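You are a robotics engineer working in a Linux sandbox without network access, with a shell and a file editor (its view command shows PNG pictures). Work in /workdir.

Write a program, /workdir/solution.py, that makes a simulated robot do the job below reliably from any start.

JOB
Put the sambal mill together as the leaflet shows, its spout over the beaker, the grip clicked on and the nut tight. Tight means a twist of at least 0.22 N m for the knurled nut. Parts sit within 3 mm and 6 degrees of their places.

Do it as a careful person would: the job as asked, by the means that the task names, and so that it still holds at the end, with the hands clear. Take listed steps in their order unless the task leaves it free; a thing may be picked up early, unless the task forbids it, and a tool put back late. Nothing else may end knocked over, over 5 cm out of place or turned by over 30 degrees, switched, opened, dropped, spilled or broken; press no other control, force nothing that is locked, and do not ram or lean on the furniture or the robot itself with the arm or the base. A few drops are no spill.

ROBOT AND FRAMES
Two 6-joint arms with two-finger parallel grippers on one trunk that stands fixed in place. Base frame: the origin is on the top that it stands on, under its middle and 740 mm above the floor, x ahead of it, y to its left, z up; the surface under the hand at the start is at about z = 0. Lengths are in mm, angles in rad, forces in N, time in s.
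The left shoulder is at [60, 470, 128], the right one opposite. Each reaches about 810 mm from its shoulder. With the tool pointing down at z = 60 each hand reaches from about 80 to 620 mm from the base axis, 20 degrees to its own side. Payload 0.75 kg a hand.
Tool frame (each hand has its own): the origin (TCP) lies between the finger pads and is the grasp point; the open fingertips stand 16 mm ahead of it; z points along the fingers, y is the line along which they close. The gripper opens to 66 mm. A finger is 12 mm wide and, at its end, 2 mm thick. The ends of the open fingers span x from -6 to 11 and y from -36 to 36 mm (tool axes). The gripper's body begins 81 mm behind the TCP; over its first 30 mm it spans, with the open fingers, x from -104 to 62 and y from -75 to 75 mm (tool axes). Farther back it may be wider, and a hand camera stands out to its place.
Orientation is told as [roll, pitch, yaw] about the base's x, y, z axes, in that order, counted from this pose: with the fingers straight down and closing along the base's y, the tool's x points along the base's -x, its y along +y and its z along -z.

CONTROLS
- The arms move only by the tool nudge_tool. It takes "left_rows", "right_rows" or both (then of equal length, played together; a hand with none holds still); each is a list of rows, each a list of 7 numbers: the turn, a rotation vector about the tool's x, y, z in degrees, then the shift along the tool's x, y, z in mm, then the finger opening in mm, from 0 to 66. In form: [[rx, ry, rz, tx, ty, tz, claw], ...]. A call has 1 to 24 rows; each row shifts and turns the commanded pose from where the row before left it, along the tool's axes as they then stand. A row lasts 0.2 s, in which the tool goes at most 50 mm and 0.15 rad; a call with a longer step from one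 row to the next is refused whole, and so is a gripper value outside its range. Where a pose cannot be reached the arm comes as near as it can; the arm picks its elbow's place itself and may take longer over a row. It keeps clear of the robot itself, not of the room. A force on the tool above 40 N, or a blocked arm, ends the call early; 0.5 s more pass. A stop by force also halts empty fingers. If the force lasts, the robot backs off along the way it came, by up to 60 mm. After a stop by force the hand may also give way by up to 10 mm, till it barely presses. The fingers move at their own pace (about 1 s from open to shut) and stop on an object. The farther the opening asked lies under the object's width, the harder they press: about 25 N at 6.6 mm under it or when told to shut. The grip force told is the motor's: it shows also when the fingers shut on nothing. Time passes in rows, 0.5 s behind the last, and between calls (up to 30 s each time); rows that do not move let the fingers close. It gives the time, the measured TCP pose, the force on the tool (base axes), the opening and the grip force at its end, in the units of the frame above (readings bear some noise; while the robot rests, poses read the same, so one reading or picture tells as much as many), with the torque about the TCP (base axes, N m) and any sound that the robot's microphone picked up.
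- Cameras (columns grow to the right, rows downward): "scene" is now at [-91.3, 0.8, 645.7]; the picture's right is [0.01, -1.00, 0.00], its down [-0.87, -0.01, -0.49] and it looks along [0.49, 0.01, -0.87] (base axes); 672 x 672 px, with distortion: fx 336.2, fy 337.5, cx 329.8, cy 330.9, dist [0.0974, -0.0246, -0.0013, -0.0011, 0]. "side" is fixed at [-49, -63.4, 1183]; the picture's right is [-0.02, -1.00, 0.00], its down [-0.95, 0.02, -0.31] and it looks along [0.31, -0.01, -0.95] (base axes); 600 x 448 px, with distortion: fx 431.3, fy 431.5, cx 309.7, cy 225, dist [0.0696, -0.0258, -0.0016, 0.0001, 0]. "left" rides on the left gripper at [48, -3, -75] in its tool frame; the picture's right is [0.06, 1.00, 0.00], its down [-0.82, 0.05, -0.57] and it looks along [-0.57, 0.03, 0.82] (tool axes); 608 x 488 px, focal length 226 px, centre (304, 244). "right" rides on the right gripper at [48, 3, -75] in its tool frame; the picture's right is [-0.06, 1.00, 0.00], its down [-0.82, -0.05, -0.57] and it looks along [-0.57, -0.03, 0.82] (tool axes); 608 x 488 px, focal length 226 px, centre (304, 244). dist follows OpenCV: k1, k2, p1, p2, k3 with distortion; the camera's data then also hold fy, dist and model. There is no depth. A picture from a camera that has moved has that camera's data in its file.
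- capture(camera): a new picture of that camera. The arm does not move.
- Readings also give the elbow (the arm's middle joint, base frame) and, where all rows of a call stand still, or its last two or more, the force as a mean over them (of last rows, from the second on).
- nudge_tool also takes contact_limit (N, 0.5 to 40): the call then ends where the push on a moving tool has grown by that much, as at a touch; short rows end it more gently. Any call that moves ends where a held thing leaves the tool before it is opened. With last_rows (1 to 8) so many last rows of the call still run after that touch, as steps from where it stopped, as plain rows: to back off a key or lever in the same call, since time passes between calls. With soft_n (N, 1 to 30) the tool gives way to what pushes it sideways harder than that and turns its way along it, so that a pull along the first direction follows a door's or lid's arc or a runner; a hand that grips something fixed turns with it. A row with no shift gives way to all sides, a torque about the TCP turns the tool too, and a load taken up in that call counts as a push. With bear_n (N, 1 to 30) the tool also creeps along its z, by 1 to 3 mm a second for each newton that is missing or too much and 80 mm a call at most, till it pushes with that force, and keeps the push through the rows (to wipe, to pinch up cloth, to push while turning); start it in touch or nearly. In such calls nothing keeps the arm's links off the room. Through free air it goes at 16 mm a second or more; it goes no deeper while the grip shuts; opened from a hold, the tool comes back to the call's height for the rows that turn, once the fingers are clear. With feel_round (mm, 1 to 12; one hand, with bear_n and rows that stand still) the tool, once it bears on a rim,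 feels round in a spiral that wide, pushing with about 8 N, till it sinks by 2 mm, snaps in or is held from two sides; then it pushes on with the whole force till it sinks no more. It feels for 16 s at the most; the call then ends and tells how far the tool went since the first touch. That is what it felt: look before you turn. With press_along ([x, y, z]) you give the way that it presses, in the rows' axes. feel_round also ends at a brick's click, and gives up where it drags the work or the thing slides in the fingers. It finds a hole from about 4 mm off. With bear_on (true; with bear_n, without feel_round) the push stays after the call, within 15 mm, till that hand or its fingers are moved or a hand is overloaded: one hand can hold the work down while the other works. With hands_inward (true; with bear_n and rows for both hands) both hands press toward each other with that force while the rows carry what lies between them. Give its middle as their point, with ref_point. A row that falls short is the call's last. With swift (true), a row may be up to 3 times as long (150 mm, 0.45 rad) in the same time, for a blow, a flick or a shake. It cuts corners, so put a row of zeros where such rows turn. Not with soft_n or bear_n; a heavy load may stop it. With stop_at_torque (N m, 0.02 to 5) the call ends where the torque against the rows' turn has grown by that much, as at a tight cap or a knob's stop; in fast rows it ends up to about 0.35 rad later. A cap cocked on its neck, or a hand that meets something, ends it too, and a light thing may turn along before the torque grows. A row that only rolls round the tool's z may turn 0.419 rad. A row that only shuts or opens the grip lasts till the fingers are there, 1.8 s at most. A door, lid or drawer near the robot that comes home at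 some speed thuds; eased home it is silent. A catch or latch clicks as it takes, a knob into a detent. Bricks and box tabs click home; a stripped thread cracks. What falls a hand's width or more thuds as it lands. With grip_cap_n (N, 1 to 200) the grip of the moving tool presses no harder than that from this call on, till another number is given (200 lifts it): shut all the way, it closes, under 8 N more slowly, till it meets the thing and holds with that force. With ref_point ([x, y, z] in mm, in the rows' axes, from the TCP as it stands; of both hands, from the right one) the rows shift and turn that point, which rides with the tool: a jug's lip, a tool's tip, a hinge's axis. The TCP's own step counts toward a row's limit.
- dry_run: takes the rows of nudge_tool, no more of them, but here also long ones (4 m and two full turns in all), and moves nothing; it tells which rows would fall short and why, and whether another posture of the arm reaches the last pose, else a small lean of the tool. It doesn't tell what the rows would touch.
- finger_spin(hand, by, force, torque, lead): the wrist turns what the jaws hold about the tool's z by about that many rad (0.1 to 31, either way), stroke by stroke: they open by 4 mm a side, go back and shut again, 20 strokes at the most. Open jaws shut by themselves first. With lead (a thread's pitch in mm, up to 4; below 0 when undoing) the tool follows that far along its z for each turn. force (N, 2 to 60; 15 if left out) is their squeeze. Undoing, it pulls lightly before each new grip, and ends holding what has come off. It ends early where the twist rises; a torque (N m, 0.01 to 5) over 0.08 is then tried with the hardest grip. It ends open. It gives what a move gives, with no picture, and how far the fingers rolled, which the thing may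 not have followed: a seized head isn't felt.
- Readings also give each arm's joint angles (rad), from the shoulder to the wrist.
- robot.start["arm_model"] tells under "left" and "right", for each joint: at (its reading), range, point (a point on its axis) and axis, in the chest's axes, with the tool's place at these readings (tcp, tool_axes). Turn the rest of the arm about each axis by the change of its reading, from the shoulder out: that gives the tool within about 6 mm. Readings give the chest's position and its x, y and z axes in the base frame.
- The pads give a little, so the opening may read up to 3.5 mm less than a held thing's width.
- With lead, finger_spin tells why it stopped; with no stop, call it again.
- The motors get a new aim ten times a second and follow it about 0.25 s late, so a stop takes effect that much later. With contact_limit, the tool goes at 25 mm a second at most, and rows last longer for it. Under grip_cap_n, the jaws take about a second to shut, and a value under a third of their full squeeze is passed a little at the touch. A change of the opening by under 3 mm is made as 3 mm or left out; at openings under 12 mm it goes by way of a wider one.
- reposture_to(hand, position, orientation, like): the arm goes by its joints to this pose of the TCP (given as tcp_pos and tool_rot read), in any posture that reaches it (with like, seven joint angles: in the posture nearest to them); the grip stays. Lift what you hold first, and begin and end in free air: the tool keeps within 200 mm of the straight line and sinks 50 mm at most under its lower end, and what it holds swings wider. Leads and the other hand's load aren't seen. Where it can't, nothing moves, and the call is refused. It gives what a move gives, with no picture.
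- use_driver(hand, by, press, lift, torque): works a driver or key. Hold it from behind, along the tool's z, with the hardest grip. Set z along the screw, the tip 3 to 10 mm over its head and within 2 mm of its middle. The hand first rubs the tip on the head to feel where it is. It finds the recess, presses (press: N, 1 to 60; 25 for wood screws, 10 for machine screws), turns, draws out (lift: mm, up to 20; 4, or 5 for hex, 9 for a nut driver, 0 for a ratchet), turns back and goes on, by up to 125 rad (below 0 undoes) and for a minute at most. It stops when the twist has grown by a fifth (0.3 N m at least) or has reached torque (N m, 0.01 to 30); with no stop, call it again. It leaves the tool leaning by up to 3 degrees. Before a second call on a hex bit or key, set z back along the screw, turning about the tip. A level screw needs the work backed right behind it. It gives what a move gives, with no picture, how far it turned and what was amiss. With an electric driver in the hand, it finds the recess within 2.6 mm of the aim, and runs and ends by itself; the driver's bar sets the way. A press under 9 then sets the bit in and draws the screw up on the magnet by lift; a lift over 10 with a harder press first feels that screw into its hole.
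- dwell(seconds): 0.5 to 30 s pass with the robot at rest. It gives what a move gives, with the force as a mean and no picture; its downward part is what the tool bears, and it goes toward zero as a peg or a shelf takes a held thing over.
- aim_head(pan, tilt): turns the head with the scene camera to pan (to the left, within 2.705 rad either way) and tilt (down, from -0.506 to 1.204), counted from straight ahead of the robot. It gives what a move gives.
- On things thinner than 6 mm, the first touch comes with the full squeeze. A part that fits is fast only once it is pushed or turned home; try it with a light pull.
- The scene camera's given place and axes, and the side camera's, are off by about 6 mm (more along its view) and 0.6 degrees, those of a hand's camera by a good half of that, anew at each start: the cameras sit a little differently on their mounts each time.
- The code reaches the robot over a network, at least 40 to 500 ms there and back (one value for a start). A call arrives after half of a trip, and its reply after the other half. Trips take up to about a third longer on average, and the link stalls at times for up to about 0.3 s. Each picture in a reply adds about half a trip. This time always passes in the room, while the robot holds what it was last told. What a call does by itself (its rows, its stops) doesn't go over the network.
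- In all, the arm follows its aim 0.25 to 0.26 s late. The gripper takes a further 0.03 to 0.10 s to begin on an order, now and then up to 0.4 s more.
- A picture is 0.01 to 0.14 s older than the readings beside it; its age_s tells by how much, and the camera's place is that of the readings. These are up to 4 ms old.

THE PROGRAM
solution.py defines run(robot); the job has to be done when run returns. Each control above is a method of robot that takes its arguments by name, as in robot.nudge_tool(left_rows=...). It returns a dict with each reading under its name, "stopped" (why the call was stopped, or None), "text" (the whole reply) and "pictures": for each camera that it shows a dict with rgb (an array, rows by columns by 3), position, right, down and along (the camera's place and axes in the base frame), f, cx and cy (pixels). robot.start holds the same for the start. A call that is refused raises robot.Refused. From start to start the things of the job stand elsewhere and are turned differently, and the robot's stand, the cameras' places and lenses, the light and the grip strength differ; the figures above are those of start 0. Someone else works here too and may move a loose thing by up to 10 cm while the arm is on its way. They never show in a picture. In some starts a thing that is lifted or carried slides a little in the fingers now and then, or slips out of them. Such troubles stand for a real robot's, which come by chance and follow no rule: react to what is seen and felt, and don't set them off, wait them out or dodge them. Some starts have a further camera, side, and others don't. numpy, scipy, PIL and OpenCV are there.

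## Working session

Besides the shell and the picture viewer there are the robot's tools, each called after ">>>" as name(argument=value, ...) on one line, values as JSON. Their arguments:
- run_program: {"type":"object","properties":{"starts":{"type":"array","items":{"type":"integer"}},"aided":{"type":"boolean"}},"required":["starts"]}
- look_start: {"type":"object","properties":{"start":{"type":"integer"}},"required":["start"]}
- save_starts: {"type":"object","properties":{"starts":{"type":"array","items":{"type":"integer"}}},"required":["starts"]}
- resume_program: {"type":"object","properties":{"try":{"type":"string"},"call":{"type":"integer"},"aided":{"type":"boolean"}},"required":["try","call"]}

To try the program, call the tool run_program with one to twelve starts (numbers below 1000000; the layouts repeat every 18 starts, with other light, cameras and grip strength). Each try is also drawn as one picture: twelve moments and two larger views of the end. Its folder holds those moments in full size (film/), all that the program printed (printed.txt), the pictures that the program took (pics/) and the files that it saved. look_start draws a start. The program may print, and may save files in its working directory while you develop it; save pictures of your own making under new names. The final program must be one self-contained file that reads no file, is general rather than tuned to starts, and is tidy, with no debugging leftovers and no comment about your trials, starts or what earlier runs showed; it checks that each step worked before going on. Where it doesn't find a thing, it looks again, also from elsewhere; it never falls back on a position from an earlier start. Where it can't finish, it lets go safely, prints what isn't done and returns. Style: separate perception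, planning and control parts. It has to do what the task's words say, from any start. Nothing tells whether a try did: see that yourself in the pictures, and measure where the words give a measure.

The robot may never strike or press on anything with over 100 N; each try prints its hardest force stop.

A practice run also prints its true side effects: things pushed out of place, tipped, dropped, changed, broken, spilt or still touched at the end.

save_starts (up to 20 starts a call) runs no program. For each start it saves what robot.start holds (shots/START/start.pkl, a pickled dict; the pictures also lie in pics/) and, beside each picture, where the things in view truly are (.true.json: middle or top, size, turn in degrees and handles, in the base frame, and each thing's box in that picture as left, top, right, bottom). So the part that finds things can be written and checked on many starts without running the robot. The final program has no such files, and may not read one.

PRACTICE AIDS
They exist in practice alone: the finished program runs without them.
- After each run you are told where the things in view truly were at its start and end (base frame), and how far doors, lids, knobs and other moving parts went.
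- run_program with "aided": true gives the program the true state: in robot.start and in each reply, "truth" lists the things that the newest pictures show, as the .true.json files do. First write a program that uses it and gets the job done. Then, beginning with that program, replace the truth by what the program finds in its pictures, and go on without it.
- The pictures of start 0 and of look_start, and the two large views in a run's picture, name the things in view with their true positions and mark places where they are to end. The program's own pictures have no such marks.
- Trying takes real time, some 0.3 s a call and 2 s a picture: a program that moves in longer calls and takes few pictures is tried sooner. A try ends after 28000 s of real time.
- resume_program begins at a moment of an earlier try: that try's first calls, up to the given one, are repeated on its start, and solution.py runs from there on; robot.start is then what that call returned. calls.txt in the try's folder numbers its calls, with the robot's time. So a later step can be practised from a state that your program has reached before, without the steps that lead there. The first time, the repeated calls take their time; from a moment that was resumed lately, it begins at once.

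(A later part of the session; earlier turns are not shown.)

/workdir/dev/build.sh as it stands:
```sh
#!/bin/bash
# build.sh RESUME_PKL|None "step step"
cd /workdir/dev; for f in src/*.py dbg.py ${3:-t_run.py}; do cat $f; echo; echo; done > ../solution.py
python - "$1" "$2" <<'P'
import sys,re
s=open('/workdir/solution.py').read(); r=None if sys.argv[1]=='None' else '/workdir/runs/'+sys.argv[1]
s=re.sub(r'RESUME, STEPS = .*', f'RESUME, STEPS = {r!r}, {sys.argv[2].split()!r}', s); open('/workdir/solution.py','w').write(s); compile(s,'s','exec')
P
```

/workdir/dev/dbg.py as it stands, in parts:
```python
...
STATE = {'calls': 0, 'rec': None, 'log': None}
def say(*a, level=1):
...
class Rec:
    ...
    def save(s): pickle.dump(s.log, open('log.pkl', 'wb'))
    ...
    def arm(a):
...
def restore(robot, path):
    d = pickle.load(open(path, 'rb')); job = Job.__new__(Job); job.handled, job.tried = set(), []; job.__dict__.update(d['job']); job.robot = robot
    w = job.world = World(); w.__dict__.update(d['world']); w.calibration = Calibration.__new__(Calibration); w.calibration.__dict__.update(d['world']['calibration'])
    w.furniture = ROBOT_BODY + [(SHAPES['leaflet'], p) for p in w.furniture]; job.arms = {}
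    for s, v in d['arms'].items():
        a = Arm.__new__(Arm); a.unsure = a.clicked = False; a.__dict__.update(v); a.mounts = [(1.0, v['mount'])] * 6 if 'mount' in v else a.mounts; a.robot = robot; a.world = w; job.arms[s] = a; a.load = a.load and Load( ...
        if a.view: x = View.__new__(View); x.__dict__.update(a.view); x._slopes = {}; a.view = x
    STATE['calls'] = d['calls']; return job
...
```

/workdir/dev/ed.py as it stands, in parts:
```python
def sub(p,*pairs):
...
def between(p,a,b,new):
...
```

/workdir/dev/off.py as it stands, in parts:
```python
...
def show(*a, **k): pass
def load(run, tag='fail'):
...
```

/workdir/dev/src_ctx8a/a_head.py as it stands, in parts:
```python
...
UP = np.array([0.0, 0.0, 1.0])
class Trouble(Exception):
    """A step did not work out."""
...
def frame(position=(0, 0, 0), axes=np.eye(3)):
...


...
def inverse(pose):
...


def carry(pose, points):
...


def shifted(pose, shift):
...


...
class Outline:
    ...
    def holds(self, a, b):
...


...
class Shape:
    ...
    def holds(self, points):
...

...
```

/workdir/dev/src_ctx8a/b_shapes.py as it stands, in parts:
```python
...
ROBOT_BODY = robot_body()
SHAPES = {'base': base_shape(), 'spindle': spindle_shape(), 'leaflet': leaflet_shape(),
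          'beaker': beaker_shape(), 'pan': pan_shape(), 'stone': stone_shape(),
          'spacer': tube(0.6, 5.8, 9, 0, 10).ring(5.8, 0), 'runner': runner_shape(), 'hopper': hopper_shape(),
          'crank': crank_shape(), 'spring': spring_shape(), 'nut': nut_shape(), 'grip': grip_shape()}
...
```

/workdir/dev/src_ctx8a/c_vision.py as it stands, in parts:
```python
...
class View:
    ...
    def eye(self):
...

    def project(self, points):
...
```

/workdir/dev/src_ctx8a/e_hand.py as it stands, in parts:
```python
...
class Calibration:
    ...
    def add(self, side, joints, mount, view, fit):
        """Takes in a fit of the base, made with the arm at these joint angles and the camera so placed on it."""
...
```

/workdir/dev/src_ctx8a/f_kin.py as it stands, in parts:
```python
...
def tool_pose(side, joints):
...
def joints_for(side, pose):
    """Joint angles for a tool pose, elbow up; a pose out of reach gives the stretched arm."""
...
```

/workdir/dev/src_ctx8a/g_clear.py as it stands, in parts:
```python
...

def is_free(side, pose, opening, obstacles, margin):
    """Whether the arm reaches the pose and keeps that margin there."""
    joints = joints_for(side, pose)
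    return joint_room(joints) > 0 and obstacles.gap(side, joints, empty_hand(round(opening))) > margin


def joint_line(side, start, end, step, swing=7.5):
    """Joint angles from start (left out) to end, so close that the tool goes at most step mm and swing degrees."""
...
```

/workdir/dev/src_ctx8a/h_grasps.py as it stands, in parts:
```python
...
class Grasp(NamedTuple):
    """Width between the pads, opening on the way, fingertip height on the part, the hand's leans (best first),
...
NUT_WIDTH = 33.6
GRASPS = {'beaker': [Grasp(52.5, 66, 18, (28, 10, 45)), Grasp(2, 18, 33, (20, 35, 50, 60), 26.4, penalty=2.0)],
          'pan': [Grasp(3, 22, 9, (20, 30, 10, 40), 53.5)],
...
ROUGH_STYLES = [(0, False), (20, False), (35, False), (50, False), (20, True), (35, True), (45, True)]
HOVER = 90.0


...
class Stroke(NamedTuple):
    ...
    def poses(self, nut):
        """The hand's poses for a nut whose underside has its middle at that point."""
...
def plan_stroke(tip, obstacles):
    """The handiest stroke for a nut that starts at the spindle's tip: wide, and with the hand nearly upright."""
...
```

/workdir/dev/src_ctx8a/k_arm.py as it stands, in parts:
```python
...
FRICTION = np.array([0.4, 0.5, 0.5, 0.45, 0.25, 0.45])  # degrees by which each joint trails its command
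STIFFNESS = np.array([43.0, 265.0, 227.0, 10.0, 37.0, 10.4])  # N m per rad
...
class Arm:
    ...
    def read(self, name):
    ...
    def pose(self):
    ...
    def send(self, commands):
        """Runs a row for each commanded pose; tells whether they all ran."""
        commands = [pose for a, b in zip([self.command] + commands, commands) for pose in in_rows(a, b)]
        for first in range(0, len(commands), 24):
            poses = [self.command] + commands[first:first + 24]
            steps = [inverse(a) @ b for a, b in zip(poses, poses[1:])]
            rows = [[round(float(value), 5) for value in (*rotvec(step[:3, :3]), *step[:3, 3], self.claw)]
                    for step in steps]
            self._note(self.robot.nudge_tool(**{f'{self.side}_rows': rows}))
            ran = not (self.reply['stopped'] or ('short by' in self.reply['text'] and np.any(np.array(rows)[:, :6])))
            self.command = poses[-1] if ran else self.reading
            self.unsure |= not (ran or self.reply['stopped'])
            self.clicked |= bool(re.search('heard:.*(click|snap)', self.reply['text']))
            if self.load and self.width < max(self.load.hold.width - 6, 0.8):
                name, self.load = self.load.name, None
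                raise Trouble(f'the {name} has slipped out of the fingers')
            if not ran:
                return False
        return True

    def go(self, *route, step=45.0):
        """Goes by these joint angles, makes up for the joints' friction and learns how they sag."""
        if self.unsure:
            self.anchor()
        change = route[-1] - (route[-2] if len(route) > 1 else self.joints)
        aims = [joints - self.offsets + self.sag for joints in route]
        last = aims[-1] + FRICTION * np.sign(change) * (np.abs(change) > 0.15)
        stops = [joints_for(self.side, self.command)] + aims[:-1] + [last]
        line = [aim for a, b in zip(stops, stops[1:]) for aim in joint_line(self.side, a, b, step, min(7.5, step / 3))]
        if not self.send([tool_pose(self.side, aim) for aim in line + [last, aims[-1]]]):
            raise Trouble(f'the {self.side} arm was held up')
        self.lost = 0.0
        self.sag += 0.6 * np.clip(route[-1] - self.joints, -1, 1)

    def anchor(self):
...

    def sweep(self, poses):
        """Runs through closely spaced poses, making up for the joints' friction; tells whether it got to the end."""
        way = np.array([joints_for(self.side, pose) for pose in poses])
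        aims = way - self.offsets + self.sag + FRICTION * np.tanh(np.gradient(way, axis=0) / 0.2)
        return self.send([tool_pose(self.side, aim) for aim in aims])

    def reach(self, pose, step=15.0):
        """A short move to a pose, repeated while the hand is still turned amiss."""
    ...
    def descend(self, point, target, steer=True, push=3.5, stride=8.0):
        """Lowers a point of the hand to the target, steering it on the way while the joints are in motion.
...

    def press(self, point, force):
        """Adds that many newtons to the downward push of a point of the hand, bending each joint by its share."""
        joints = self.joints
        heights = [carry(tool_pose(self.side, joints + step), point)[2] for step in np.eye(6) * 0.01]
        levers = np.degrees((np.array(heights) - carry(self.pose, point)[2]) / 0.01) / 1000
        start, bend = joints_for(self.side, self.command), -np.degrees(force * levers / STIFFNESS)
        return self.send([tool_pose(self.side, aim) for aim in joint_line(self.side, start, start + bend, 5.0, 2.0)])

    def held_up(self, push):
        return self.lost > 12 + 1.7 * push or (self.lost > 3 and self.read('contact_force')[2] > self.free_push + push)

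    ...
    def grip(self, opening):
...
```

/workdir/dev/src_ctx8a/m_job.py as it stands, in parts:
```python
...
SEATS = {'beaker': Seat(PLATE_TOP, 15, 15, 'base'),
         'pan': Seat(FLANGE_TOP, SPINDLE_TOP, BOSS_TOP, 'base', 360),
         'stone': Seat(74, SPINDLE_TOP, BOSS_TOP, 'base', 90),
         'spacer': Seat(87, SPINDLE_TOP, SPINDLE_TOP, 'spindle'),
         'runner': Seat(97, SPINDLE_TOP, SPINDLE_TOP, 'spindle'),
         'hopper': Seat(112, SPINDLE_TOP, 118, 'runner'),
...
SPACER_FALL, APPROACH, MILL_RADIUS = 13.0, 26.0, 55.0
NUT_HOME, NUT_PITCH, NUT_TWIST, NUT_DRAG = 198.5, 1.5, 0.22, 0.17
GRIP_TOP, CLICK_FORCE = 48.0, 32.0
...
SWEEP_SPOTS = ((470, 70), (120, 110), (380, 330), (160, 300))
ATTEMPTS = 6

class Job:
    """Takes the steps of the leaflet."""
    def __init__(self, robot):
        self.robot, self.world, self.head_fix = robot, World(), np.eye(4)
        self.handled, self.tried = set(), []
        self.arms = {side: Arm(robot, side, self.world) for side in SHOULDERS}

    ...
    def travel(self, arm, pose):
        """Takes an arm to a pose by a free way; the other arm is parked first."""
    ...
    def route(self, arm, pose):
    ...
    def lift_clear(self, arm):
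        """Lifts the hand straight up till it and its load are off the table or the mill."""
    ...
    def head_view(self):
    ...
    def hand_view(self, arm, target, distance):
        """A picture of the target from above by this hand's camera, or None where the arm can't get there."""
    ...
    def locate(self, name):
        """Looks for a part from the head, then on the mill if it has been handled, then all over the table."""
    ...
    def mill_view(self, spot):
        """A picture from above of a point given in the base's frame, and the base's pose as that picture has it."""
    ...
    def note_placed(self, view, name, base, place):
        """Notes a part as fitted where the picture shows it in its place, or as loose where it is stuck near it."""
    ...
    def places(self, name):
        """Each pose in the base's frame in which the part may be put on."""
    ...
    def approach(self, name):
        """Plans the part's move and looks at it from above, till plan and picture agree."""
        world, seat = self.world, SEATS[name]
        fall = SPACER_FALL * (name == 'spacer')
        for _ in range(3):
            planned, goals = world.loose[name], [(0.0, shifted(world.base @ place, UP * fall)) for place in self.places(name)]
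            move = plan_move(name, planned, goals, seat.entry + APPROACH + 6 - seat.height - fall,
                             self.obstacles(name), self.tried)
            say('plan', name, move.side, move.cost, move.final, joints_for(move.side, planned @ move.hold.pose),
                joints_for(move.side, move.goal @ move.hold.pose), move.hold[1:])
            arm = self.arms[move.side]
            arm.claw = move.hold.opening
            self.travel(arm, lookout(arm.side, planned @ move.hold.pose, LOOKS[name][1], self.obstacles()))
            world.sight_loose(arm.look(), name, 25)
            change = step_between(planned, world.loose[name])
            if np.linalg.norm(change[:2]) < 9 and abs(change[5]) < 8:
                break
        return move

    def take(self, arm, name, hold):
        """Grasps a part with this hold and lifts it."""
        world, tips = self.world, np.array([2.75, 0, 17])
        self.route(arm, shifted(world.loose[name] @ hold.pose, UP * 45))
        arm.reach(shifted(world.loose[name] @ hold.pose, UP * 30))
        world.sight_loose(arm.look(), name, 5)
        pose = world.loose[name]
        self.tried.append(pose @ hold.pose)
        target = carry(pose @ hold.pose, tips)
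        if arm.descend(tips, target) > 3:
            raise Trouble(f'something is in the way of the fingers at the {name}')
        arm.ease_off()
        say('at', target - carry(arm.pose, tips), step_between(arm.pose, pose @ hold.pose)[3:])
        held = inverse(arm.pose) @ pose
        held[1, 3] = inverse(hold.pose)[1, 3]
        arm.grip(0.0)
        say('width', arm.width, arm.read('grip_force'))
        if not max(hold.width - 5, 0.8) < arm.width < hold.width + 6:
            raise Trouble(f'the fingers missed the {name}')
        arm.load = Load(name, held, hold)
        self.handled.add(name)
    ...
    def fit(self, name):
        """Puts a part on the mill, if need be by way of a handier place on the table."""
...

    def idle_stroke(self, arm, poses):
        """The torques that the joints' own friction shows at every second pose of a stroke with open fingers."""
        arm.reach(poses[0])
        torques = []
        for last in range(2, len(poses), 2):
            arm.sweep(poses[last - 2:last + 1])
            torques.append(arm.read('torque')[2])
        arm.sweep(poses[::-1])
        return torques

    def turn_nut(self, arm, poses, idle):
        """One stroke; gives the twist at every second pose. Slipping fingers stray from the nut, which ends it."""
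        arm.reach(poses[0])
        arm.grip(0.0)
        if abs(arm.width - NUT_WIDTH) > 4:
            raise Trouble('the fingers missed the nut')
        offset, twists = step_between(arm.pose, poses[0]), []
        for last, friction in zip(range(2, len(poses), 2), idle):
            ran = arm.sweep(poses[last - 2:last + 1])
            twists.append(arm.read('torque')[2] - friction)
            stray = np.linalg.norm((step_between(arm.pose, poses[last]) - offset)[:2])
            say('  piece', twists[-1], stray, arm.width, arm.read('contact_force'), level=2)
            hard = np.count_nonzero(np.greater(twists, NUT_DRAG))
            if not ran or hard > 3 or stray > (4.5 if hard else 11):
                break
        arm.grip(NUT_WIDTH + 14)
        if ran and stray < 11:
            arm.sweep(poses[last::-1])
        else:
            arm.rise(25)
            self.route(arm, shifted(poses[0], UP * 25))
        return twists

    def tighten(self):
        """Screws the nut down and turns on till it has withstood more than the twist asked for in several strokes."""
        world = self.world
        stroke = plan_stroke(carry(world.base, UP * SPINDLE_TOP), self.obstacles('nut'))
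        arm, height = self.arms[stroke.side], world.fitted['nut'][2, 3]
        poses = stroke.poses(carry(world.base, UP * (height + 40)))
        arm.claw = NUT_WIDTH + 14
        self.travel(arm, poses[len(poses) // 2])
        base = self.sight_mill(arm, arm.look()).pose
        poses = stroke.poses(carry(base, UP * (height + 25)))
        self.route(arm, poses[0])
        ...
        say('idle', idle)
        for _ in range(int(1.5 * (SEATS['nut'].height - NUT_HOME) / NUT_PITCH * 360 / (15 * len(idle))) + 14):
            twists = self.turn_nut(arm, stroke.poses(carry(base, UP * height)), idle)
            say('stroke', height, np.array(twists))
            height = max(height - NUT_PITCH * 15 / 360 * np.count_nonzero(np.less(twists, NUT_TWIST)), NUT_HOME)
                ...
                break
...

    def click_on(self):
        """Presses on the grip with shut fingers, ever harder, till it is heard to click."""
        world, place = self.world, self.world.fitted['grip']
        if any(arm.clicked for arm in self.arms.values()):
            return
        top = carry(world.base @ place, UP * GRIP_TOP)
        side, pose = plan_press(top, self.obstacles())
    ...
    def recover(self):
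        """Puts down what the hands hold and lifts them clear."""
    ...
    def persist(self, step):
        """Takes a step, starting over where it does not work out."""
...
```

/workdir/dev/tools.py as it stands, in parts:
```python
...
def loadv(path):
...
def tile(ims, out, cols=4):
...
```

```bash
cd /workdir/dev; cat ed.py; cat > /tmp/e1.py <<'E'
from ed import *
sub('k_arm', """            ran = not (self.reply['stopped'] or ('short by' in self.reply['text'] and np.any(np.array(rows)[:, :6])))
            self.command = poses[-1] if ran else self.reading
            self.unsure |= not (ran or self.reply['stopped'])
""", """            short = 'short by' in self.reply['text']
            ran = not (self.reply['stopped'] or (short and np.any(np.array(rows)[:, :6])))
            self.command = poses[-1] if ran else self.reading
            self.unsure |= short
""")
sub('k_arm', """        self.lost = 0.0
        self.sag += 0.6 * np.clip(route[-1] - self.joints, -1, 1)
""", """        miss, self.lost = route[-1] - self.joints, 0.0
        self.sag += 0.6 * np.clip(miss, -1, 1)
        self.unsure |= np.abs(miss).max() > 3 and not self.load
        say('  miss', miss, self.sag, level=2)
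""")
sub('k_arm', """    def sweep(self, poses):
        \"\"\"Runs through closely spaced poses, making up for the joints' friction; tells whether it got to the end.\"\"\"
        way = np.array([joints_for(self.side, pose) for pose in poses])
        aims = way - self.offsets + self.sag + FRICTION * np.tanh(np.gradient(way, axis=0) / 0.2)
        return self.send([tool_pose(self.side, aim) for aim in aims])
""", """    def sweep(self, poses, push=0.0):
        \"\"\"Runs through closely spaced poses, making up for the joints' friction and pushing down with that many
        newtons; tells whether it got to the end.\"\"\"
        way = np.array([joints_for(self.side, pose) for pose in poses])
        aims = way - self.offsets + self.sag + FRICTION * np.tanh(np.gradient(way, axis=0) / 0.2)
        return self.send([tool_pose(self.side, aim) for aim in aims + self.bend(FINGERTIPS, push)])
""")
between('k_arm', "    def press(self, point, force):", "    def held_up(", '''    def bend(self, point, force):
        """By how much each joint must be commanded beyond its angle for a point of the hand to push down so hard."""
        joints = self.joints
        heights = [carry(tool_pose(self.side, joints + step), point)[2] for step in np.eye(6) * 0.01]
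        levers = np.degrees((np.array(heights) - carry(self.pose, point)[2]) / 0.01) / 1000
        return -np.degrees(force * levers / STIFFNESS)

    def press(self, point, force):
        """Adds that many newtons to the downward push of a point of the hand."""
        start = joints_for(self.side, self.command)
        aims = joint_line(self.side, start, start + self.bend(point, force), 5.0, 2.0)
        return self.send([tool_pose(self.side, aim) for aim in aims])

''')
sub('h_grasps', "HOVER = 90.0\n", "HOVER, FINGERTIPS = 90.0, np.array([2.75, 0.0, 17.0])\n")
sub('h_grasps', "Grasp(2, 18, 33, (20, 35, 50, 60), 26.4, penalty=2.0)", "Grasp(2, 18, 36, (20, 35), 26.4, penalty=2.0)")
sub('m_job', "world, tips = self.world, np.array([2.75, 0, 17])", "world = self.world")
sub('m_job', """        target = carry(pose @ hold.pose, tips)
        if arm.descend(tips, target) > 3:""", """        target = carry(pose @ hold.pose, FINGERTIPS)
        if arm.descend(FINGERTIPS, target) > 6:""")
sub('m_job', "say('at', target - carry(arm.pose, tips)", "say('at', target - carry(arm.pose, FINGERTIPS)")
sub('m_job', "ATTEMPTS = 6", "ATTEMPTS = 10")
sub('m_job', """    def turn_nut(self, arm, poses, idle):
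        \"\"\"One stroke; gives the twist at every second pose. Slipping fingers stray from the nut, which ends it.\"\"\"
        arm.reach(poses[0])
""", """    def turn_nut(self, arm, poses, idle, push):
        \"\"\"One stroke; gives the twist at every second pose. Slipping fingers stray from the nut, which ends it.
        A push is raised as far as is needed to keep the nut down on the thread.\"\"\"
        arm.reach(poses[0])
        level = arm.pose[2, 3]
""")
sub('m_job', """            ran = arm.sweep(poses[last - 2:last + 1])
            twists.append(arm.read('torque')[2] - friction)
""", """            ran = arm.sweep(poses[last - 2:last + 1], push)
            twists.append(arm.read('torque')[2] - friction)
            if push and arm.pose[2, 3] > level + 1:
                push = min(push + 2.0, 11.0)
""")
sub('m_job', "say('  piece', twists[-1], stray, arm.width,", "say('  piece', twists[-1], stray, arm.pose[2, 3] - level, push, arm.width,")
sub('m_job', """            twists = self.turn_nut(arm, stroke.poses(carry(base, UP * height)), idle)
""", """            starting = height > SEATS['nut'].height - 1.5 * NUT_PITCH
            twists = self.turn_nut(arm, stroke.poses(carry(base, UP * height)), idle, NUT_PUSH * starting)
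""")
sub('m_job', "NUT_HOME, NUT_PITCH, NUT_TWIST, NUT_DRAG = 198.5, 1.5, 0.22, 0.17", "NUT_HOME, NUT_PITCH, NUT_PUSH, NUT_TWIST, NUT_DRAG = 198.5, 1.5, 4.0, 0.22, 0.17")
sub('m_job', """        world = self.world
        stroke = plan_stroke(""", """        world = self.work_on('nut')
        stroke = plan_stroke(""")
sub('m_job', """        world, place = self.world, self.world.fitted['grip']
        if any(arm.clicked for arm in self.arms.values()):
            return
""", """        self.work_on('grip')
        world, place = self.world, self.world.fitted['grip']
        if any(arm.clicked for arm in self.arms.values()):
            return
""")
sub('m_job', "        world = self.work_on('nut')\n", "        self.work_on('nut')\n        world = self.world\n")
sub('m_job', """    def idle_stroke(self""", """    def work_on(self, name):
        \"\"\"Where a hand has been at a fitted part before, looks whether it is still there and fits it anew if not.\"\"\"
        if name in self.worked_on and name in self.world.fitted:
            place = self.world.fitted[name]
            view, base = self.mill_view(carry(place, UP * 10))
            del self.world.fitted[name]
            self.note_placed(view, name, base, place)
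        self.fit(name)
        self.worked_on.add(name)

    def idle_stroke(self""")
sub('m_job', "self.handled, self.tried = set(), []", "self.handled, self.worked_on, self.tried = set(), set(), []")
sub('m_job', """        fall = SPACER_FALL * (name == 'spacer')
""", """        fall = SPACER_FALL * (name == 'spacer')
        if meets_robot(name, world.base @ self.places(name)[0]):
            raise Trouble(f"the {name}'s place is taken up by the robot's own body")
""")
sub('g_clear', "def is_free(", '''def meets_robot(name, pose):
    """Whether a part so placed would reach well into the robot's body."""
    points = carry(pose, SHAPES[name].cloud)
    return any(shape.holds(carry(inverse(place), points)).mean() > 0.05 for shape, place in ROBOT_BODY)


def is_free(''')
E
python /tmp/e1.py 2>&1 | tail -5 || true
```

```text
def sub(p,*pairs):
    p='/workdir/dev/'+p; s=open(p).read()
    for a,b in zip(pairs[::2],pairs[1::2]):
        assert a in s,(p,a); s=s.replace(a,b)
    open(p,'w').write(s)
def between(p,a,b,new):
    p='/workdir/dev/'+p; s=open(p).read(); i=s.index(a); j=s.index(b,i) if b else len(s); open(p,'w').write(s[:i]+new+s[j:])
Traceback (most recent call last):
  File "/tmp/e1.py", line 1, in <module>
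    from ed import *
ModuleNotFoundError: No module named 'ed'
```

```bash
cd /workdir/dev; cat > ed.py <<'E'
import os
def _p(p): return '/workdir/dev/'+p if os.path.exists('/workdir/dev/'+p) else f'/workdir/dev/src/{p}.py'
def sub(p,*pairs):
    p=_p(p); s=open(p).read()
    for a,b in zip(pairs[::2],pairs[1::2]):
        assert a in s,(p,a); s=s.replace(a,b)
    open(p,'w').write(s)
def between(p,a,b,new):
    p=_p(p); s=open(p).read(); i=s.index(a); j=s.index(b,i) if b else len(s); open(p,'w').write(s[:i]+new+s[j:])
E
python - < /tmp/e1.py; sed -i "s/job.handled, job.tried = set(), \[\]/job.handled, job.worked_on, job.tried = set(), set(), []/" dbg.py; cat off.py; cat pl1.py | head -30; sed -n '/^class Shape/,/^class Group/p' src/a_head.py | sed -n '1,20p;58,90p'
```

```text
"""offline: job, frames = load('031')"""
exec(open('/workdir/dev/tools.py').read())
exec(open('/workdir/dev/dbg.py').read())
def say(*a, level=1): print(*a) if level < 2 else None
def show(*a, **k): pass
def load(run, tag='fail'):
    d = sorted(glob.glob(f'/workdir/runs/{run}*'),key=len)[0]; job = restore(None, f'{d}/ck_{tag}.pkl')
    fr = pickle.load(open(f'{d}/pm_{tag}.pkl', 'rb')) if os.path.exists(f'{d}/pm_{tag}.pkl') else []
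    return job, {n: l for n, _, l in fr}
exec(open('/workdir/dev/off.py').read())
from multiprocessing import Pool
def say(*a,**k): pass
def one(s):
    L=pickle.load(open(f'/workdir/dev/lay{s}.pkl','rb')); out=''; t0=time.time(); job=Job.__new__(Job); w=job.world=World()
    w.calibration=Calibration(standing(*L['base'][:2,3],0,yaw_of(L['base']))); w.fitted={'base':np.eye(4),'spindle':np.eye(4)}
    if L.get('leaflet') is not None: w.furniture.append((SHAPES['leaflet'],L['leaflet']))
    w.loose={k:v for k,v in L.items() if v is not None and k in SEATS}
    for n,seat in SEATS.items():
        fall=SPACER_FALL*(n=='spacer'); goals=[(0.0,shifted(w.base@p,UP*fall)) for p in job.places(n)]
        try:
            if n not in w.loose: raise Trouble('?')
            for k in range(2):
                m=plan_move(n,w.loose[n],goals,seat.entry+APPROACH+6-seat.height-fall,job.obstacles(n)); w.loose[n]=m.goal
                out+=f' {n[:3]}:{m.side[0]}{m.cost:.0f}'+('' if m.final else '>')
                if m.final: break
            w.fitted[n]=inverse(w.base)@shifted(m.goal,-UP*fall)
        except Trouble as e: out+=f' {n[:3]}:'+('?' if str(e)=='?' else 'FAIL'); w.fitted[n]=job.places(n)[0]
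        w.loose.pop(n,None)
    try: side,p=plan_press(carry(w.base@w.fitted['grip'],UP*48),job.obstacles()); out+=f' press:{side[0]}{angle_between(p[:3,2],-UP):.0f}'
    except Trouble: out+=' press:FAIL'
    print(s,'%.0fs'%(time.time()-t0),out,flush=True)
if __name__=='__main__': Pool(2).map(one,list(map(int,sys.argv[1:])) or range(18),1)
class Shape:
    """A rigid thing: the edges that show in pictures, the solids that hide them and points on its skin."""
    SKIN, GRAIN = 0.5, 6.0

    def __init__(self, spacing=1.5):
        self.spacing = spacing
        self.cloud, self.pieces = np.zeros((0, 3)), []
        self.fixed, self.cones, self.solids = [], [], []
        self.names = []  # DEV
        self.low = self.high = np.zeros(3)

    def _edge(self, points, tangents, signed=False, label=0):
        count = len(points)
        return Edges(points, tangents, np.full(count, self.spacing), np.ones(count), np.full(count, signed),
                     np.full(count, label))

    def _skin(self, loops):
        first = len(self.cloud)
        self.cloud = np.vstack([self.cloud, *loops])
        self.pieces.append((first, len(self.cloud)))

    def lathe(self, profile, centre=(0, 0)):
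        profile = np.array(profile, float)
        self._skin([np.c_[circle(r, self.GRAIN) + centre, np.full(len(circle(r, self.GRAIN)), z)]
                    for r, z in along_outline(profile, self.GRAIN)])
        profile[profile[:, 0] == 0, 0] = -1.5
        outline = Outline(profile, self.SKIN)
        self.solids.append((True, lambda p: outline.holds(np.hypot(p[..., 0] - centre[0], p[..., 1] - centre[1]),
                                                          p[..., 2])))
        return self

    def prism(self, corners, z0, z1, solid=True):
        """Adds an upright prism or, with solid false, cuts it out of what has been added so far."""
        skin = self.SKIN if solid else -self.SKIN
        outline = Outline(corners, skin)
        if solid:
            rim = along_outline(corners, self.GRAIN)
            lid = np.stack(np.meshgrid(*map(partial(np.arange, step=self.GRAIN), rim.min(0), rim.max(0))), -1)
            lid = lid[outline.holds(lid[..., 0], lid[..., 1])]
            self._skin([np.c_[rim, np.full(len(rim), z)]
                        for z in np.linspace(z0, z1, int(np.ceil((z1 - z0) / self.GRAIN)) + 1)]
                       + [np.c_[lid, np.full(len(lid), z1)]])
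        self.solids.append((solid, lambda p: outline.holds(p[..., 0], p[..., 1])
                            & (p[..., 2] > z0 + skin) & (p[..., 2] < z1 - skin)))
        return self

    def holds(self, points):
        inside = np.zeros(points.shape[:-1], bool)
        for solid, test in self.solids:
            inside = inside | test(points) if solid else inside & ~test(points)
        return inside

    def hides(self, points, eye):
```

```bash
cd /workdir/dev; cat > t_drop.py <<'E'
RESUME, STEPS = None, []
KEYS={'stone':'bed stone','runner':'runner','grip':'crank grip','crank':'crank arm'}
class Dropped(Exception): pass
def run(robot):
    robot = Rec(robot); STATE['quiet'] = 1
    job = Job(robot); job.persist(job.get_bearings); w = job.world; out = []
    rng = np.random.default_rng(int(abs(robot.start['left_tcp_pos'][0]) * 100))
    def truth(r, name): return [x for x in r.get('truth') or [] if KEYS.get(name, name) in x['name']]
    for name in ['spring', 'spacer', 'runner', 'crank', 'beaker', 'nut', 'hopper', 'stone', 'pan']:
        try:
            job.locate(name)
            if name == 'crank': w.fitted['runner'] = frame(UP * 97)
            move = job.approach(name); arm = job.arms[move.side]
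            job.take(arm, name, move.hold); w.fitted.pop('runner', None)
            seat = SEATS[name]; goal = shifted(move.goal, UP * (seat.entry + APPROACH + 6 - move.goal[2, 3])) if move.final else shifted(move.goal, UP * 70)
            k = int(rng.integers(0, 7)); real = robot._r.nudge_tool
            class P:
                Refused = robot.Refused
                def nudge_tool(s, **kw):
                    rows = kw[arm.side + '_rows']
                    for r in rows[k:]: r[6] = min(66, arm.width + 12)
                    return robot.nudge_tool(**kw)
                def __getattr__(s, n): return getattr(robot, n)
            arm.robot = P()
            try: job.travel(arm, goal @ inverse(arm.load.pose))
            finally: arm.robot = robot
            arm.load = None; arm.grip(66.0); job.lift_clear(arm)
            v = job.head_view(); t = truth(robot.log[-1][2], name)
            out.append(f"{name}:k{k}:" + (f"z{t[0]['centre'][2]:.0f},t{t[0]['tilt']}" if t else '?'))
            if t and t[0]['tilt'] > 15:
                c = np.array(t[0]['centre'])
                for a in job.arms.values():
                    for d in (170, 300):
                        if job.hand_view(a, c, d): say('TIPPIC', name, STATE['pic'], t[0]); show(a.view, name, frame(c))
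                job.head_view(); show(v, name, frame(c))
        except (Trouble, robot.Refused) as e:
            out.append(f'{name}:{e}'); w.fitted.pop('runner', None)
            try: job.recover()
            except Exception: pass
        robot.save()
    print(' '.join(out))
E
./build.sh None "" t_drop.py
```

```text
(no output)
```

>>> run_program(starts=[0,1,2,3,5,6,7,8], aided=true)

```text
start 0: the program ran to its end; ended at 485 s after 247 calls; force stops 0; side effects: mill bed was dropped, not set down; mill runner was dropped, not set down; mill pan was dropped, not set down; mill crank was dropped, not set down; picture: runs/043_start0/film.png
truly, at the start (base frame, mm): steel beaker middle [452.0, 362.0, 23.0], turned 81.0 degrees; spouted catch pan middle [360.0, 222.0, 14.0], turned 98.0 degrees; grooved bed stone middle [136.0, 192.0, 11.0], turned 44.0 degrees; brass spacer middle [237.0, 312.0, 5.0], turned 137.0 degrees; runner stone middle [242.0, -116.0, 40.0], turned -6.0 degrees; mill hopper middle [394.0, -116.0, 23.0], turned 91.0 degrees; crank arm middle [367.0, -318.0, 18.0], turned -66.0 degrees; pressure spring middle [522.0, 126.0, 9.0], turned -74.0 degrees; knurled nut middle [182.0, -227.0, 8.0], turned -113.0 degrees; wooden crank grip middle [456.0, 21.0, 14.0], turned 23.0 degrees; leaflet middle [625.0, -262.0, 133.0], turned -91.0 degrees
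truly, at the end (base frame, mm): steel beaker middle [395.0, 156.0, 31.0], turned 8.0 degrees; spouted catch pan middle [405.0, 162.0, 14.0], turned 60.0 degrees; grooved bed stone middle [147.0, 168.0, 11.0], turned 40.0 degrees; brass spacer middle [161.0, 391.0, 5.0], turned -52.0 degrees; runner stone middle [125.0, 21.0, 22.0], turned 78.0 degrees; mill hopper middle [409.0, -156.0, 40.0], turned 69.0 degrees; crank arm middle [412.0, -165.0, 29.0], turned -71.0 degrees; pressure spring middle [732.0, 11.0, 9.0], turned 2.0 degrees; knurled nut middle [228.0, -190.0, 8.0], turned -120.0 degrees; wooden crank grip middle [456.0, 21.0, 14.0], turned 23.0 degrees; tomato middle [586.0, 335.0, 25.0], turned -10.0 degrees
spring:k0:z9,t90 spacer:k0:z5,t180 runner:k5:z22,t109 crank:k6:z29,t8 beaker:k5:z27,t0 nut:k2:z8,t0 hopper:the hopper is not where it was stone:k3:z11,t0 pan:the pan has slipped out of the fingers

start 1: the program ran to its end; ended at 522 s after 288 calls; force stops 0; side effects: none; picture: runs/043_start1/film.png
truly, at the start (base frame, mm): steel beaker middle [305.0, 412.0, 23.0], turned 167.0 degrees; spouted catch pan middle [415.0, 110.0, 14.0], turned 44.0 degrees; grooved bed stone middle [108.0, 255.0, 11.0], turned -142.0 degrees; brass spacer middle [255.0, 196.0, 5.0], turned -107.0 degrees; runner stone middle [240.0, -268.0, 40.0], turned -62.0 degrees; mill hopper middle [374.0, -276.0, 23.0], turned -96.0 degrees; crank arm middle [258.0, -380.0, 18.0], turned -122.0 degrees; pressure spring middle [276.0, -141.0, 9.0], turned -43.0 degrees; knurled nut middle [423.0, -21.0, 8.0], turned 50.0 degrees; wooden crank grip middle [350.0, -142.0, 14.0], turned -76.0 degrees; leaflet middle [577.0, -265.0, 133.0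], turned -90.0 degrees; tomato middle [536.0, 285.0, 25.0], turned -10.0 degrees
truly, at the end (base frame, mm): steel beaker middle [287.0, 258.0, 26.0], turned 143.0 degrees; spouted catch pan middle [412.0, 116.0, 14.0], turned 48.0 degrees; grooved bed stone middle [109.0, 259.0, 11.0], turned -140.0 degrees; brass spacer middle [239.0, 21.0, 19.0], turned 157.0 degrees; runner stone middle [346.0, -216.0, 22.0], turned 157.0 degrees; mill hopper middle [376.0, -287.0, 23.0], turned -100.0 degrees; crank arm middle [218.0, -265.0, 14.0], turned -50.0 degrees; pressure spring middle [262.0, -167.0, 9.0], turned -23.0 degrees; knurled nut middle [533.0, 68.0, 8.0], turned 64.0 degrees; wooden crank grip middle [350.0, -142.0, 14.0], turned -76.0 degrees; tomato middle [541.0, 400.0, 24.0], turned -90.0 degrees; tomato middle [536.0, 285.0, 25.0], turned -10.0 degrees; leaflet middle [577.0, -265.0, 133.0], turned -90.0 degrees; enamel plate middle [561.0, 340.0, 8.0], turned -90.0 degrees; tomato middle [586.0, 340.0, 25.0], turned -50.0 degrees
spring:k0:z9,t180 spacer:k6:z19,t90 runner:k4:z22,t109 crank:k2:z14,t90 beaker:k4:z26,t86 nut:k5:z8,t180 hopper:k0:z23,t0 stone:the stone has slipped out of the fingers pan:k0:z14,t0

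start 2: the program ran to its end; ended at 457 s after 252 calls; force stops 0; side effects: mill cup is still touched; picture: runs/043_start2/film.png
truly, at the start (base frame, mm): steel beaker middle [267.0, 117.0, 23.0], turned 132.0 degrees; spouted catch pan middle [324.0, 273.0, 14.0], turned -83.0 degrees; grooved bed stone middle [402.0, -26.0, 11.0], turned 4.0 degrees; brass spacer middle [446.0, 51.0, 5.0], turned -89.0 degrees; runner stone middle [279.0, -333.0, 40.0], turned 122.0 degrees; mill hopper middle [360.0, -187.0, 23.0], turned -64.0 degrees; crank arm middle [63.0, -309.0, 18.0], turned 33.0 degrees; pressure spring middle [76.0, 253.0, 9.0], turned 52.0 degrees; knurled nut middle [64.0, -83.0, 8.0], turned -87.0 degrees; wooden crank grip middle [187.0, -304.0, 14.0], turned 156.0 degrees; leaflet middle [564.0, -247.0, 133.0], turned -88.0 degrees; tomato middle [541.0, 400.0, 24.0], turned -90.0 degrees; tomato middle [536.0, 285.0, 25.0], turned -10.0 degrees; enamel plate middle [561.0, 340.0, 8.0], turned -90.0 degrees; tomato middle [586.0, 340.0, 25.0], turned -50.0 degrees
truly, at the end (base frame, mm): steel beaker middle [-47.0, 59.0, 26.0], turned 52.0 degrees; spouted catch pan middle [303.0, 227.0, 14.0], turned -127.0 degrees; grooved bed stone middle [387.0, -23.0, 16.0], turned -2.0 degrees; brass spacer middle [360.0, 1.0, 5.0], turned -154.0 degrees; runner stone middle [232.0, -382.0, 40.0], turned 119.0 degrees; mill hopper middle [413.0, -264.0, 23.0], turned 90.0 degrees; crank arm middle [60.0, -332.0, 18.0], turned 21.0 degrees; pressure spring middle [74.0, 270.0, 9.0], turned 60.0 degrees; knurled nut middle [253.0, 129.0, 8.0], turned 161.0 degrees; wooden crank grip middle [187.0, -304.0, 14.0], turned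 156.0 degrees; tomato middle [541.0, 400.0, 24.0], turned -90.0 degrees; leaflet middle [564.0, -247.0, 133.0], turned -88.0 degrees; tomato middle [536.0, 285.0, 25.0], turned -10.0 degrees; enamel plate middle [561.0, 340.0, 8.0], turned -90.0 degrees; tomato middle [586.0, 340.0, 25.0], turned -50.0 degrees
spring:k1:z9,t0 spacer:k4:z5,t0 runner:the runner is not where it was crank:k1:z18,t0 beaker:k6:z26,t86 nut:k3:z8,t180 hopper:k5:z23,t180 stone:k1:z16,t11 pan:k3:z14,t0

start 3: the program ran to its end; ended at 478 s after 234 calls; force stops 0; side effects: mill hopper was dropped, not set down; mill runner was dropped, not set down; mill nut was dropped, not set down; mill bed was dropped, not set down; picture: runs/043_start3/film.png
truly, at the start (base frame, mm): steel beaker middle [301.0, 360.0, 23.0], turned 48.0 degrees; spouted catch pan middle [536.0, 218.0, 14.0], turned 89.0 degrees; grooved bed stone middle [213.0, 186.0, 11.0], turned -82.0 degrees; brass spacer middle [392.0, 317.0, 5.0], turned 153.0 degrees; runner stone middle [479.0, 80.0, 40.0], turned -8.0 degrees; mill hopper middle [454.0, -117.0, 23.0], turned 7.0 degrees; crank arm middle [262.0, -317.0, 18.0], turned 17.0 degrees; pressure spring middle [186.0, 304.0, 9.0], turned -41.0 degrees; knurled nut middle [234.0, -209.0, 8.0], turned 40.0 degrees; wooden crank grip middle [163.0, 39.0, 14.0], turned 76.0 degrees
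truly, at the end (base frame, mm): steel beaker middle [326.0, 360.0, 23.0], turned 44.0 degrees; spouted catch pan middle [546.0, 221.0, 14.0], turned 91.0 degrees; grooved bed stone middle [276.0, 104.0, 26.0], turned -82.0 degrees; brass spacer middle [345.0, 323.0, 5.0], turned 123.0 degrees; runner stone middle [508.0, 208.0, 37.0], turned 102.0 degrees; mill hopper middle [424.0, -25.0, 28.0], turned 20.0 degrees; crank arm middle [283.0, -228.0, 18.0], turned 46.0 degrees; pressure spring middle [199.0, 236.0, 9.0], turned -66.0 degrees; knurled nut middle [366.0, -24.0, 8.0], turned 65.0 degrees; wooden crank grip middle [163.0, 39.0, 14.0], turned 76.0 degrees; tomato middle [636.0, 385.0, 25.0], turned -10.0 degrees; enamel plate middle [661.0, 440.0, 8.0], turned -90.0 degrees; tomato middle [686.0, 440.0, 25.0], turned -50.0 degrees; tomato middle [641.0, 500.0, 24.0], turned -90.0 degrees; leaflet middle [675.0, -170.0, 133.0], turned -90.0 degrees
spring:k2:z9,t0 spacer:k4:z5,t0 runner:k6:z37,t80 crank:k3:z18,t0 beaker:k1:z23,t0 nut:k6:z8,t0 hopper:k4:z28,t9 stone:k5:z26,t0 pan:something is in the way of the fingers at the pan

start 5: the program ran to its end; ended at 469 s after 256 calls; force stops 0; side effects: mill runner was dropped, not set down; mill pan was dropped, not set down; mill nut was dropped, not set down; picture: runs/043_start5/film.png
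truly, at the start (base frame, mm): steel beaker middle [320.0, 423.0, 23.0], turned -179.0 degrees; spouted catch pan middle [402.0, 174.0, 14.0], turned -126.0 degrees; grooved bed stone middle [180.0, 363.0, 11.0], turned 73.0 degrees; brass spacer middle [82.0, 115.0, 5.0], turned 81.0 degrees; runner stone middle [166.0, -150.0, 40.0], turned 83.0 degrees; mill hopper middle [289.0, -212.0, 23.0], turned 156.0 degrees; crank arm middle [58.0, -284.0, 18.0], turned -153.0 degrees; pressure spring middle [48.0, 65.0, 9.0], turned -97.0 degrees; knurled nut middle [406.0, -202.0, 8.0], turned -60.0 degrees; wooden crank grip middle [171.0, -277.0, 14.0], turned 44.0 degrees; tomato middle [536.0, 335.0, 25.0], turned -10.0 degrees; leaflet middle [572.0, -252.0, 133.0], turned -89.0 degrees
truly, at the end (base frame, mm): steel beaker middle [336.0, 402.0, 23.0], turned 164.0 degrees; spouted catch pan middle [381.0, 194.0, 14.0], turned -127.0 degrees; grooved bed stone middle [176.0, 365.0, 11.0], turned 73.0 degrees; brass spacer middle [81.0, 111.0, 5.0], turned 74.0 degrees; runner stone middle [267.0, -33.0, 50.0], turned 87.0 degrees; mill hopper middle [143.0, -279.0, 31.0], turned 71.0 degrees; crank arm middle [50.0, -250.0, 18.0], turned 162.0 degrees; pressure spring middle [57.0, 60.0, 9.0], turned -128.0 degrees; knurled nut middle [254.0, -125.0, 8.0], turned 143.0 degrees; wooden crank grip middle [147.0, -272.0, 14.0], turned 87.0 degrees; tomato middle [541.0, 450.0, 24.0], turned -90.0 degrees; tomato middle [536.0, 335.0, 25.0], turned -10.0 degrees; enamel plate middle [561.0, 390.0, 8.0], turned -90.0 degrees; leaflet middle [572.0, -252.0, 133.0], turned -89.0 degrees; tomato middle [586.0, 390.0, 25.0], turned -50.0 degrees
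spring:k0:z9,t90 spacer:k1:z5,t0 runner:k5:z50,t0 crank:k1:z18,t0 beaker:k5:z23,t0 nut:k3:z8,t180 hopper:k0:z31,t170 stone:k0:z11,t0 pan:k4:z14,t0

start 6: the program ran to its end; ended at 532 s after 259 calls; force stops 0; side effects: none; picture: runs/043_start6/film.png
truly, at the start (base frame, mm): steel beaker middle [144.0, 241.0, 23.0], turned -92.0 degrees; spouted catch pan middle [426.0, 147.0, 14.0], turned 47.0 degrees; grooved bed stone middle [277.0, 263.0, 11.0], turned 93.0 degrees; brass spacer middle [375.0, 301.0, 5.0], turned 9.0 degrees; runner stone middle [216.0, -354.0, 40.0], turned -74.0 degrees; mill hopper middle [356.0, -158.0, 23.0], turned 172.0 degrees; crank arm middle [124.0, -158.0, 18.0], turned 149.0 degrees; pressure spring middle [489.0, 324.0, 9.0], turned 15.0 degrees; knurled nut middle [230.0, -233.0, 8.0], turned -58.0 degrees; wooden crank grip middle [460.0, -259.0, 14.0], turned 33.0 degrees; leaflet middle [611.0, -268.0, 133.0], turned -89.0 degrees; tomato middle [591.0, 450.0, 24.0], turned -90.0 degrees; tomato middle [586.0, 335.0, 25.0], turned -10.0 degrees
truly, at the end (base frame, mm): steel beaker middle [136.0, 287.0, 23.0], turned -104.0 degrees; spouted catch pan middle [485.0, 231.0, 14.0], turned 44.0 degrees; grooved bed stone middle [326.0, 220.0, 17.0], turned 95.0 degrees; brass spacer middle [348.0, 236.0, 5.0], turned 28.0 degrees; runner stone middle [248.0, -277.0, 40.0], turned -43.0 degrees; mill hopper middle [354.0, -150.0, 23.0], turned 175.0 degrees; crank arm middle [137.0, -107.0, 14.0], turned 122.0 degrees; pressure spring middle [496.0, 214.0, 13.0], turned -62.0 degrees; knurled nut middle [132.0, -214.0, 8.0], turned -129.0 degrees; wooden crank grip middle [460.0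, -259.0, 14.0], turned 33.0 degrees; tomato middle [586.0, 335.0, 25.0], turned -10.0 degrees; leaflet middle [611.0, -268.0, 133.0], turned -89.0 degrees
spring:k5:z13,t0 spacer:k2:z5,t0 runner:k2:z40,t0 crank:k4:z14,t90 beaker:k0:z23,t0 nut:k1:z8,t180 hopper:k1:z23,t0 stone:k2:z17,t12 pan:the pan has slipped out of the fingers

start 7: the program ran to its end; ended at 618 s after 287 calls; force stops 0; side effects: mill pan was dropped, not set down; mill hopper was dropped, not set down; mill runner was dropped, not set down; picture: runs/043_start7/film.png
truly, at the start (base frame, mm): steel beaker middle [151.0, 129.0, 23.0], turned -70.0 degrees; spouted catch pan middle [464.0, 26.0, 14.0], turned 6.0 degrees; grooved bed stone middle [54.0, 100.0, 11.0], turned -170.0 degrees; brass spacer middle [470.0, 198.0, 5.0], turned 71.0 degrees; runner stone middle [91.0, -145.0, 40.0], turned -87.0 degrees; mill hopper middle [307.0, -233.0, 23.0], turned -136.0 degrees; crank arm middle [61.0, -303.0, 18.0], turned 67.0 degrees; pressure spring middle [357.0, 100.0, 9.0], turned -119.0 degrees; knurled nut middle [406.0, -356.0, 8.0], turned -43.0 degrees; wooden crank grip middle [245.0, -114.0, 14.0], turned -96.0 degrees; leaflet middle [559.0, -291.0, 133.0], turned -89.0 degrees; tomato middle [541.0, 400.0, 24.0], turned -90.0 degrees; tomato middle [536.0, 285.0, 25.0], turned -10.0 degrees; enamel plate middle [561.0, 340.0, 8.0], turned -90.0 degrees; tomato middle [586.0, 340.0, 25.0], turned -50.0 degrees
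truly, at the end (base frame, mm): steel beaker middle [111.0, 259.0, 26.0], turned -82.0 degrees; spouted catch pan middle [450.0, 26.0, 14.0], turned 3.0 degrees; grooved bed stone middle [42.0, 100.0, 11.0], turned -170.0 degrees; brass spacer middle [425.0, 147.0, 5.0], turned -126.0 degrees; runner stone middle [130.0, -59.0, 45.0], turned -109.0 degrees; mill hopper middle [352.0, -248.0, 23.0], turned 145.0 degrees; crank arm middle [44.0, -260.0, 18.0], turned 75.0 degrees; pressure spring middle [237.0, 77.0, 9.0], turned -96.0 degrees; knurled nut middle [247.0, -114.0, 17.0], turned -157.0 degrees; wooden crank grip middle [204.0, -107.0, 14.0], turned -95.0 degrees; leaflet middle [560.0, -291.0, 133.0], turned -90.0 degrees; tomato middle [541.0, 400.0, 24.0], turned -90.0 degrees; tomato middle [536.0, 285.0, 25.0], turned -10.0 degrees; enamel plate middle [561.0, 340.0, 8.0], turned -90.0 degrees
spring:k2:z9,t90 spacer:k5:z5,t180 runner:k5:z45,t11 crank:k3:z18,t0 beaker:k2:z26,t86 nut:k5:z17,t90 hopper:k5:z23,t180 stone:k1:z11,t0 pan:k2:z14,t0

start 8: the program ran to its end; ended at 481 s after 245 calls; force stops 0; side effects: mill crank was dropped, not set down; mill runner was dropped, not set down; mill hopper was dropped, not set down; picture: runs/043_start8/film.png
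truly, at the start (base frame, mm): steel beaker middle [484.0, 325.0, 23.0], turned 108.0 degrees; spouted catch pan middle [458.0, 160.0, 14.0], turned -176.0 degrees; grooved bed stone middle [174.0, 8.0, 11.0], turned -31.0 degrees; brass spacer middle [293.0, 266.0, 5.0], turned -154.0 degrees; runner stone middle [324.0, -197.0, 40.0], turned 12.0 degrees; mill hopper middle [454.0, -195.0, 23.0], turned -166.0 degrees; crank arm middle [188.0, -252.0, 18.0], turned 42.0 degrees; pressure spring middle [528.0, 30.0, 9.0], turned -143.0 degrees; knurled nut middle [378.0, -338.0, 8.0], turned 25.0 degrees; wooden crank grip middle [498.0, -76.0, 14.0], turned -12.0 degrees; leaflet middle [668.0, -251.0, 133.0], turned -87.0 degrees
truly, at the end (base frame, mm): steel beaker middle [457.0, 305.0, 26.0], turned 59.0 degrees; spouted catch pan middle [513.0, 135.0, 14.0], turned 153.0 degrees; grooved bed stone middle [181.0, 16.0, 11.0], turned -35.0 degrees; brass spacer middle [406.0, 83.0, 5.0], turned 77.0 degrees; runner stone middle [355.0, -124.0, 40.0], turned 17.0 degrees; mill hopper middle [500.0, -272.0, 23.0], turned -161.0 degrees; crank arm middle [204.0, -150.0, 18.0], turned 89.0 degrees; pressure spring middle [593.0, 3.0, 9.0], turned -129.0 degrees; knurled nut middle [445.0, -329.0, 8.0], turned -179.0 degrees; wooden crank grip middle [498.0, -76.0, 14.0], turned -12.0 degrees
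spring:the spring is not where it was spacer:k6:z5,t180 runner:k3:z40,t0 crank:k5:z18,t0 beaker:k3:z26,t86 nut:the nut has slipped out of the fingers hopper:k4:z23,t180 stone:k1:z11,t0 pan:k5:z14,t0
```

```bash
cd /workdir/dev
cat > tp.py <<'E'
from tools import *
import re
def cases(pat='043*'):
    out=[]
    for run in sorted(glob.glob('/workdir/runs/'+pat)):
        for c,name,pic,t in re.findall(r'\[(\d+)\] TIPPIC (\w+) (\S+) (.*)',open(run+'/log.txt').read()):
            d=pickle.load(open(f'{run}/fits/{int(c):04d}_0_{name}.pkl','rb')); out.append((run,name,d,eval(t)))
    return out
def viewof(d):
    v=loadv(d['pic']); v.pose=d['cam']; v.blocked=np.unpackbits(d['blocked']).reshape(v.blocked.shape)>0; return v
if __name__=='__main__':
    ims=[];seen=set()
    for run,name,d,t in cases():
        if (run,name) in seen or name=='spacer' and t['tilt']>170: continue
        seen.add((run,name)); v=viewof(d); c=v.project(np.array(t['centre'])).astype(int); r={'hopper':90,'crank':90,'beaker':70,'runner':70}.get(name,36)
        im=Image.fromarray(v.rgb).crop((*(c-r),*(c+r))).resize((200,200),Image.BICUBIC); ImageDraw.Draw(im).text((2,2),f"{run[-6:]} {name} {t['tilt']}",fill=(255,0,255)); ims.append(im)
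    tile(ims,'/workdir/v/a.png',6); print(len(ims))
E
python tp.py; grep -n "^def " tools.py
```

```text
23
7:def loadv(path):
10:def overlay(view, items, scale=3, box=None, pad=12, others=(), gamma=0.7, size=None, text=None):
29:def tile(ims, out, cols=4):
34:def search(view, shape, pose, doubt, n=150, keep=6, others=(), seed=0):
40:def report(shape, obs, spread=1.3):
```

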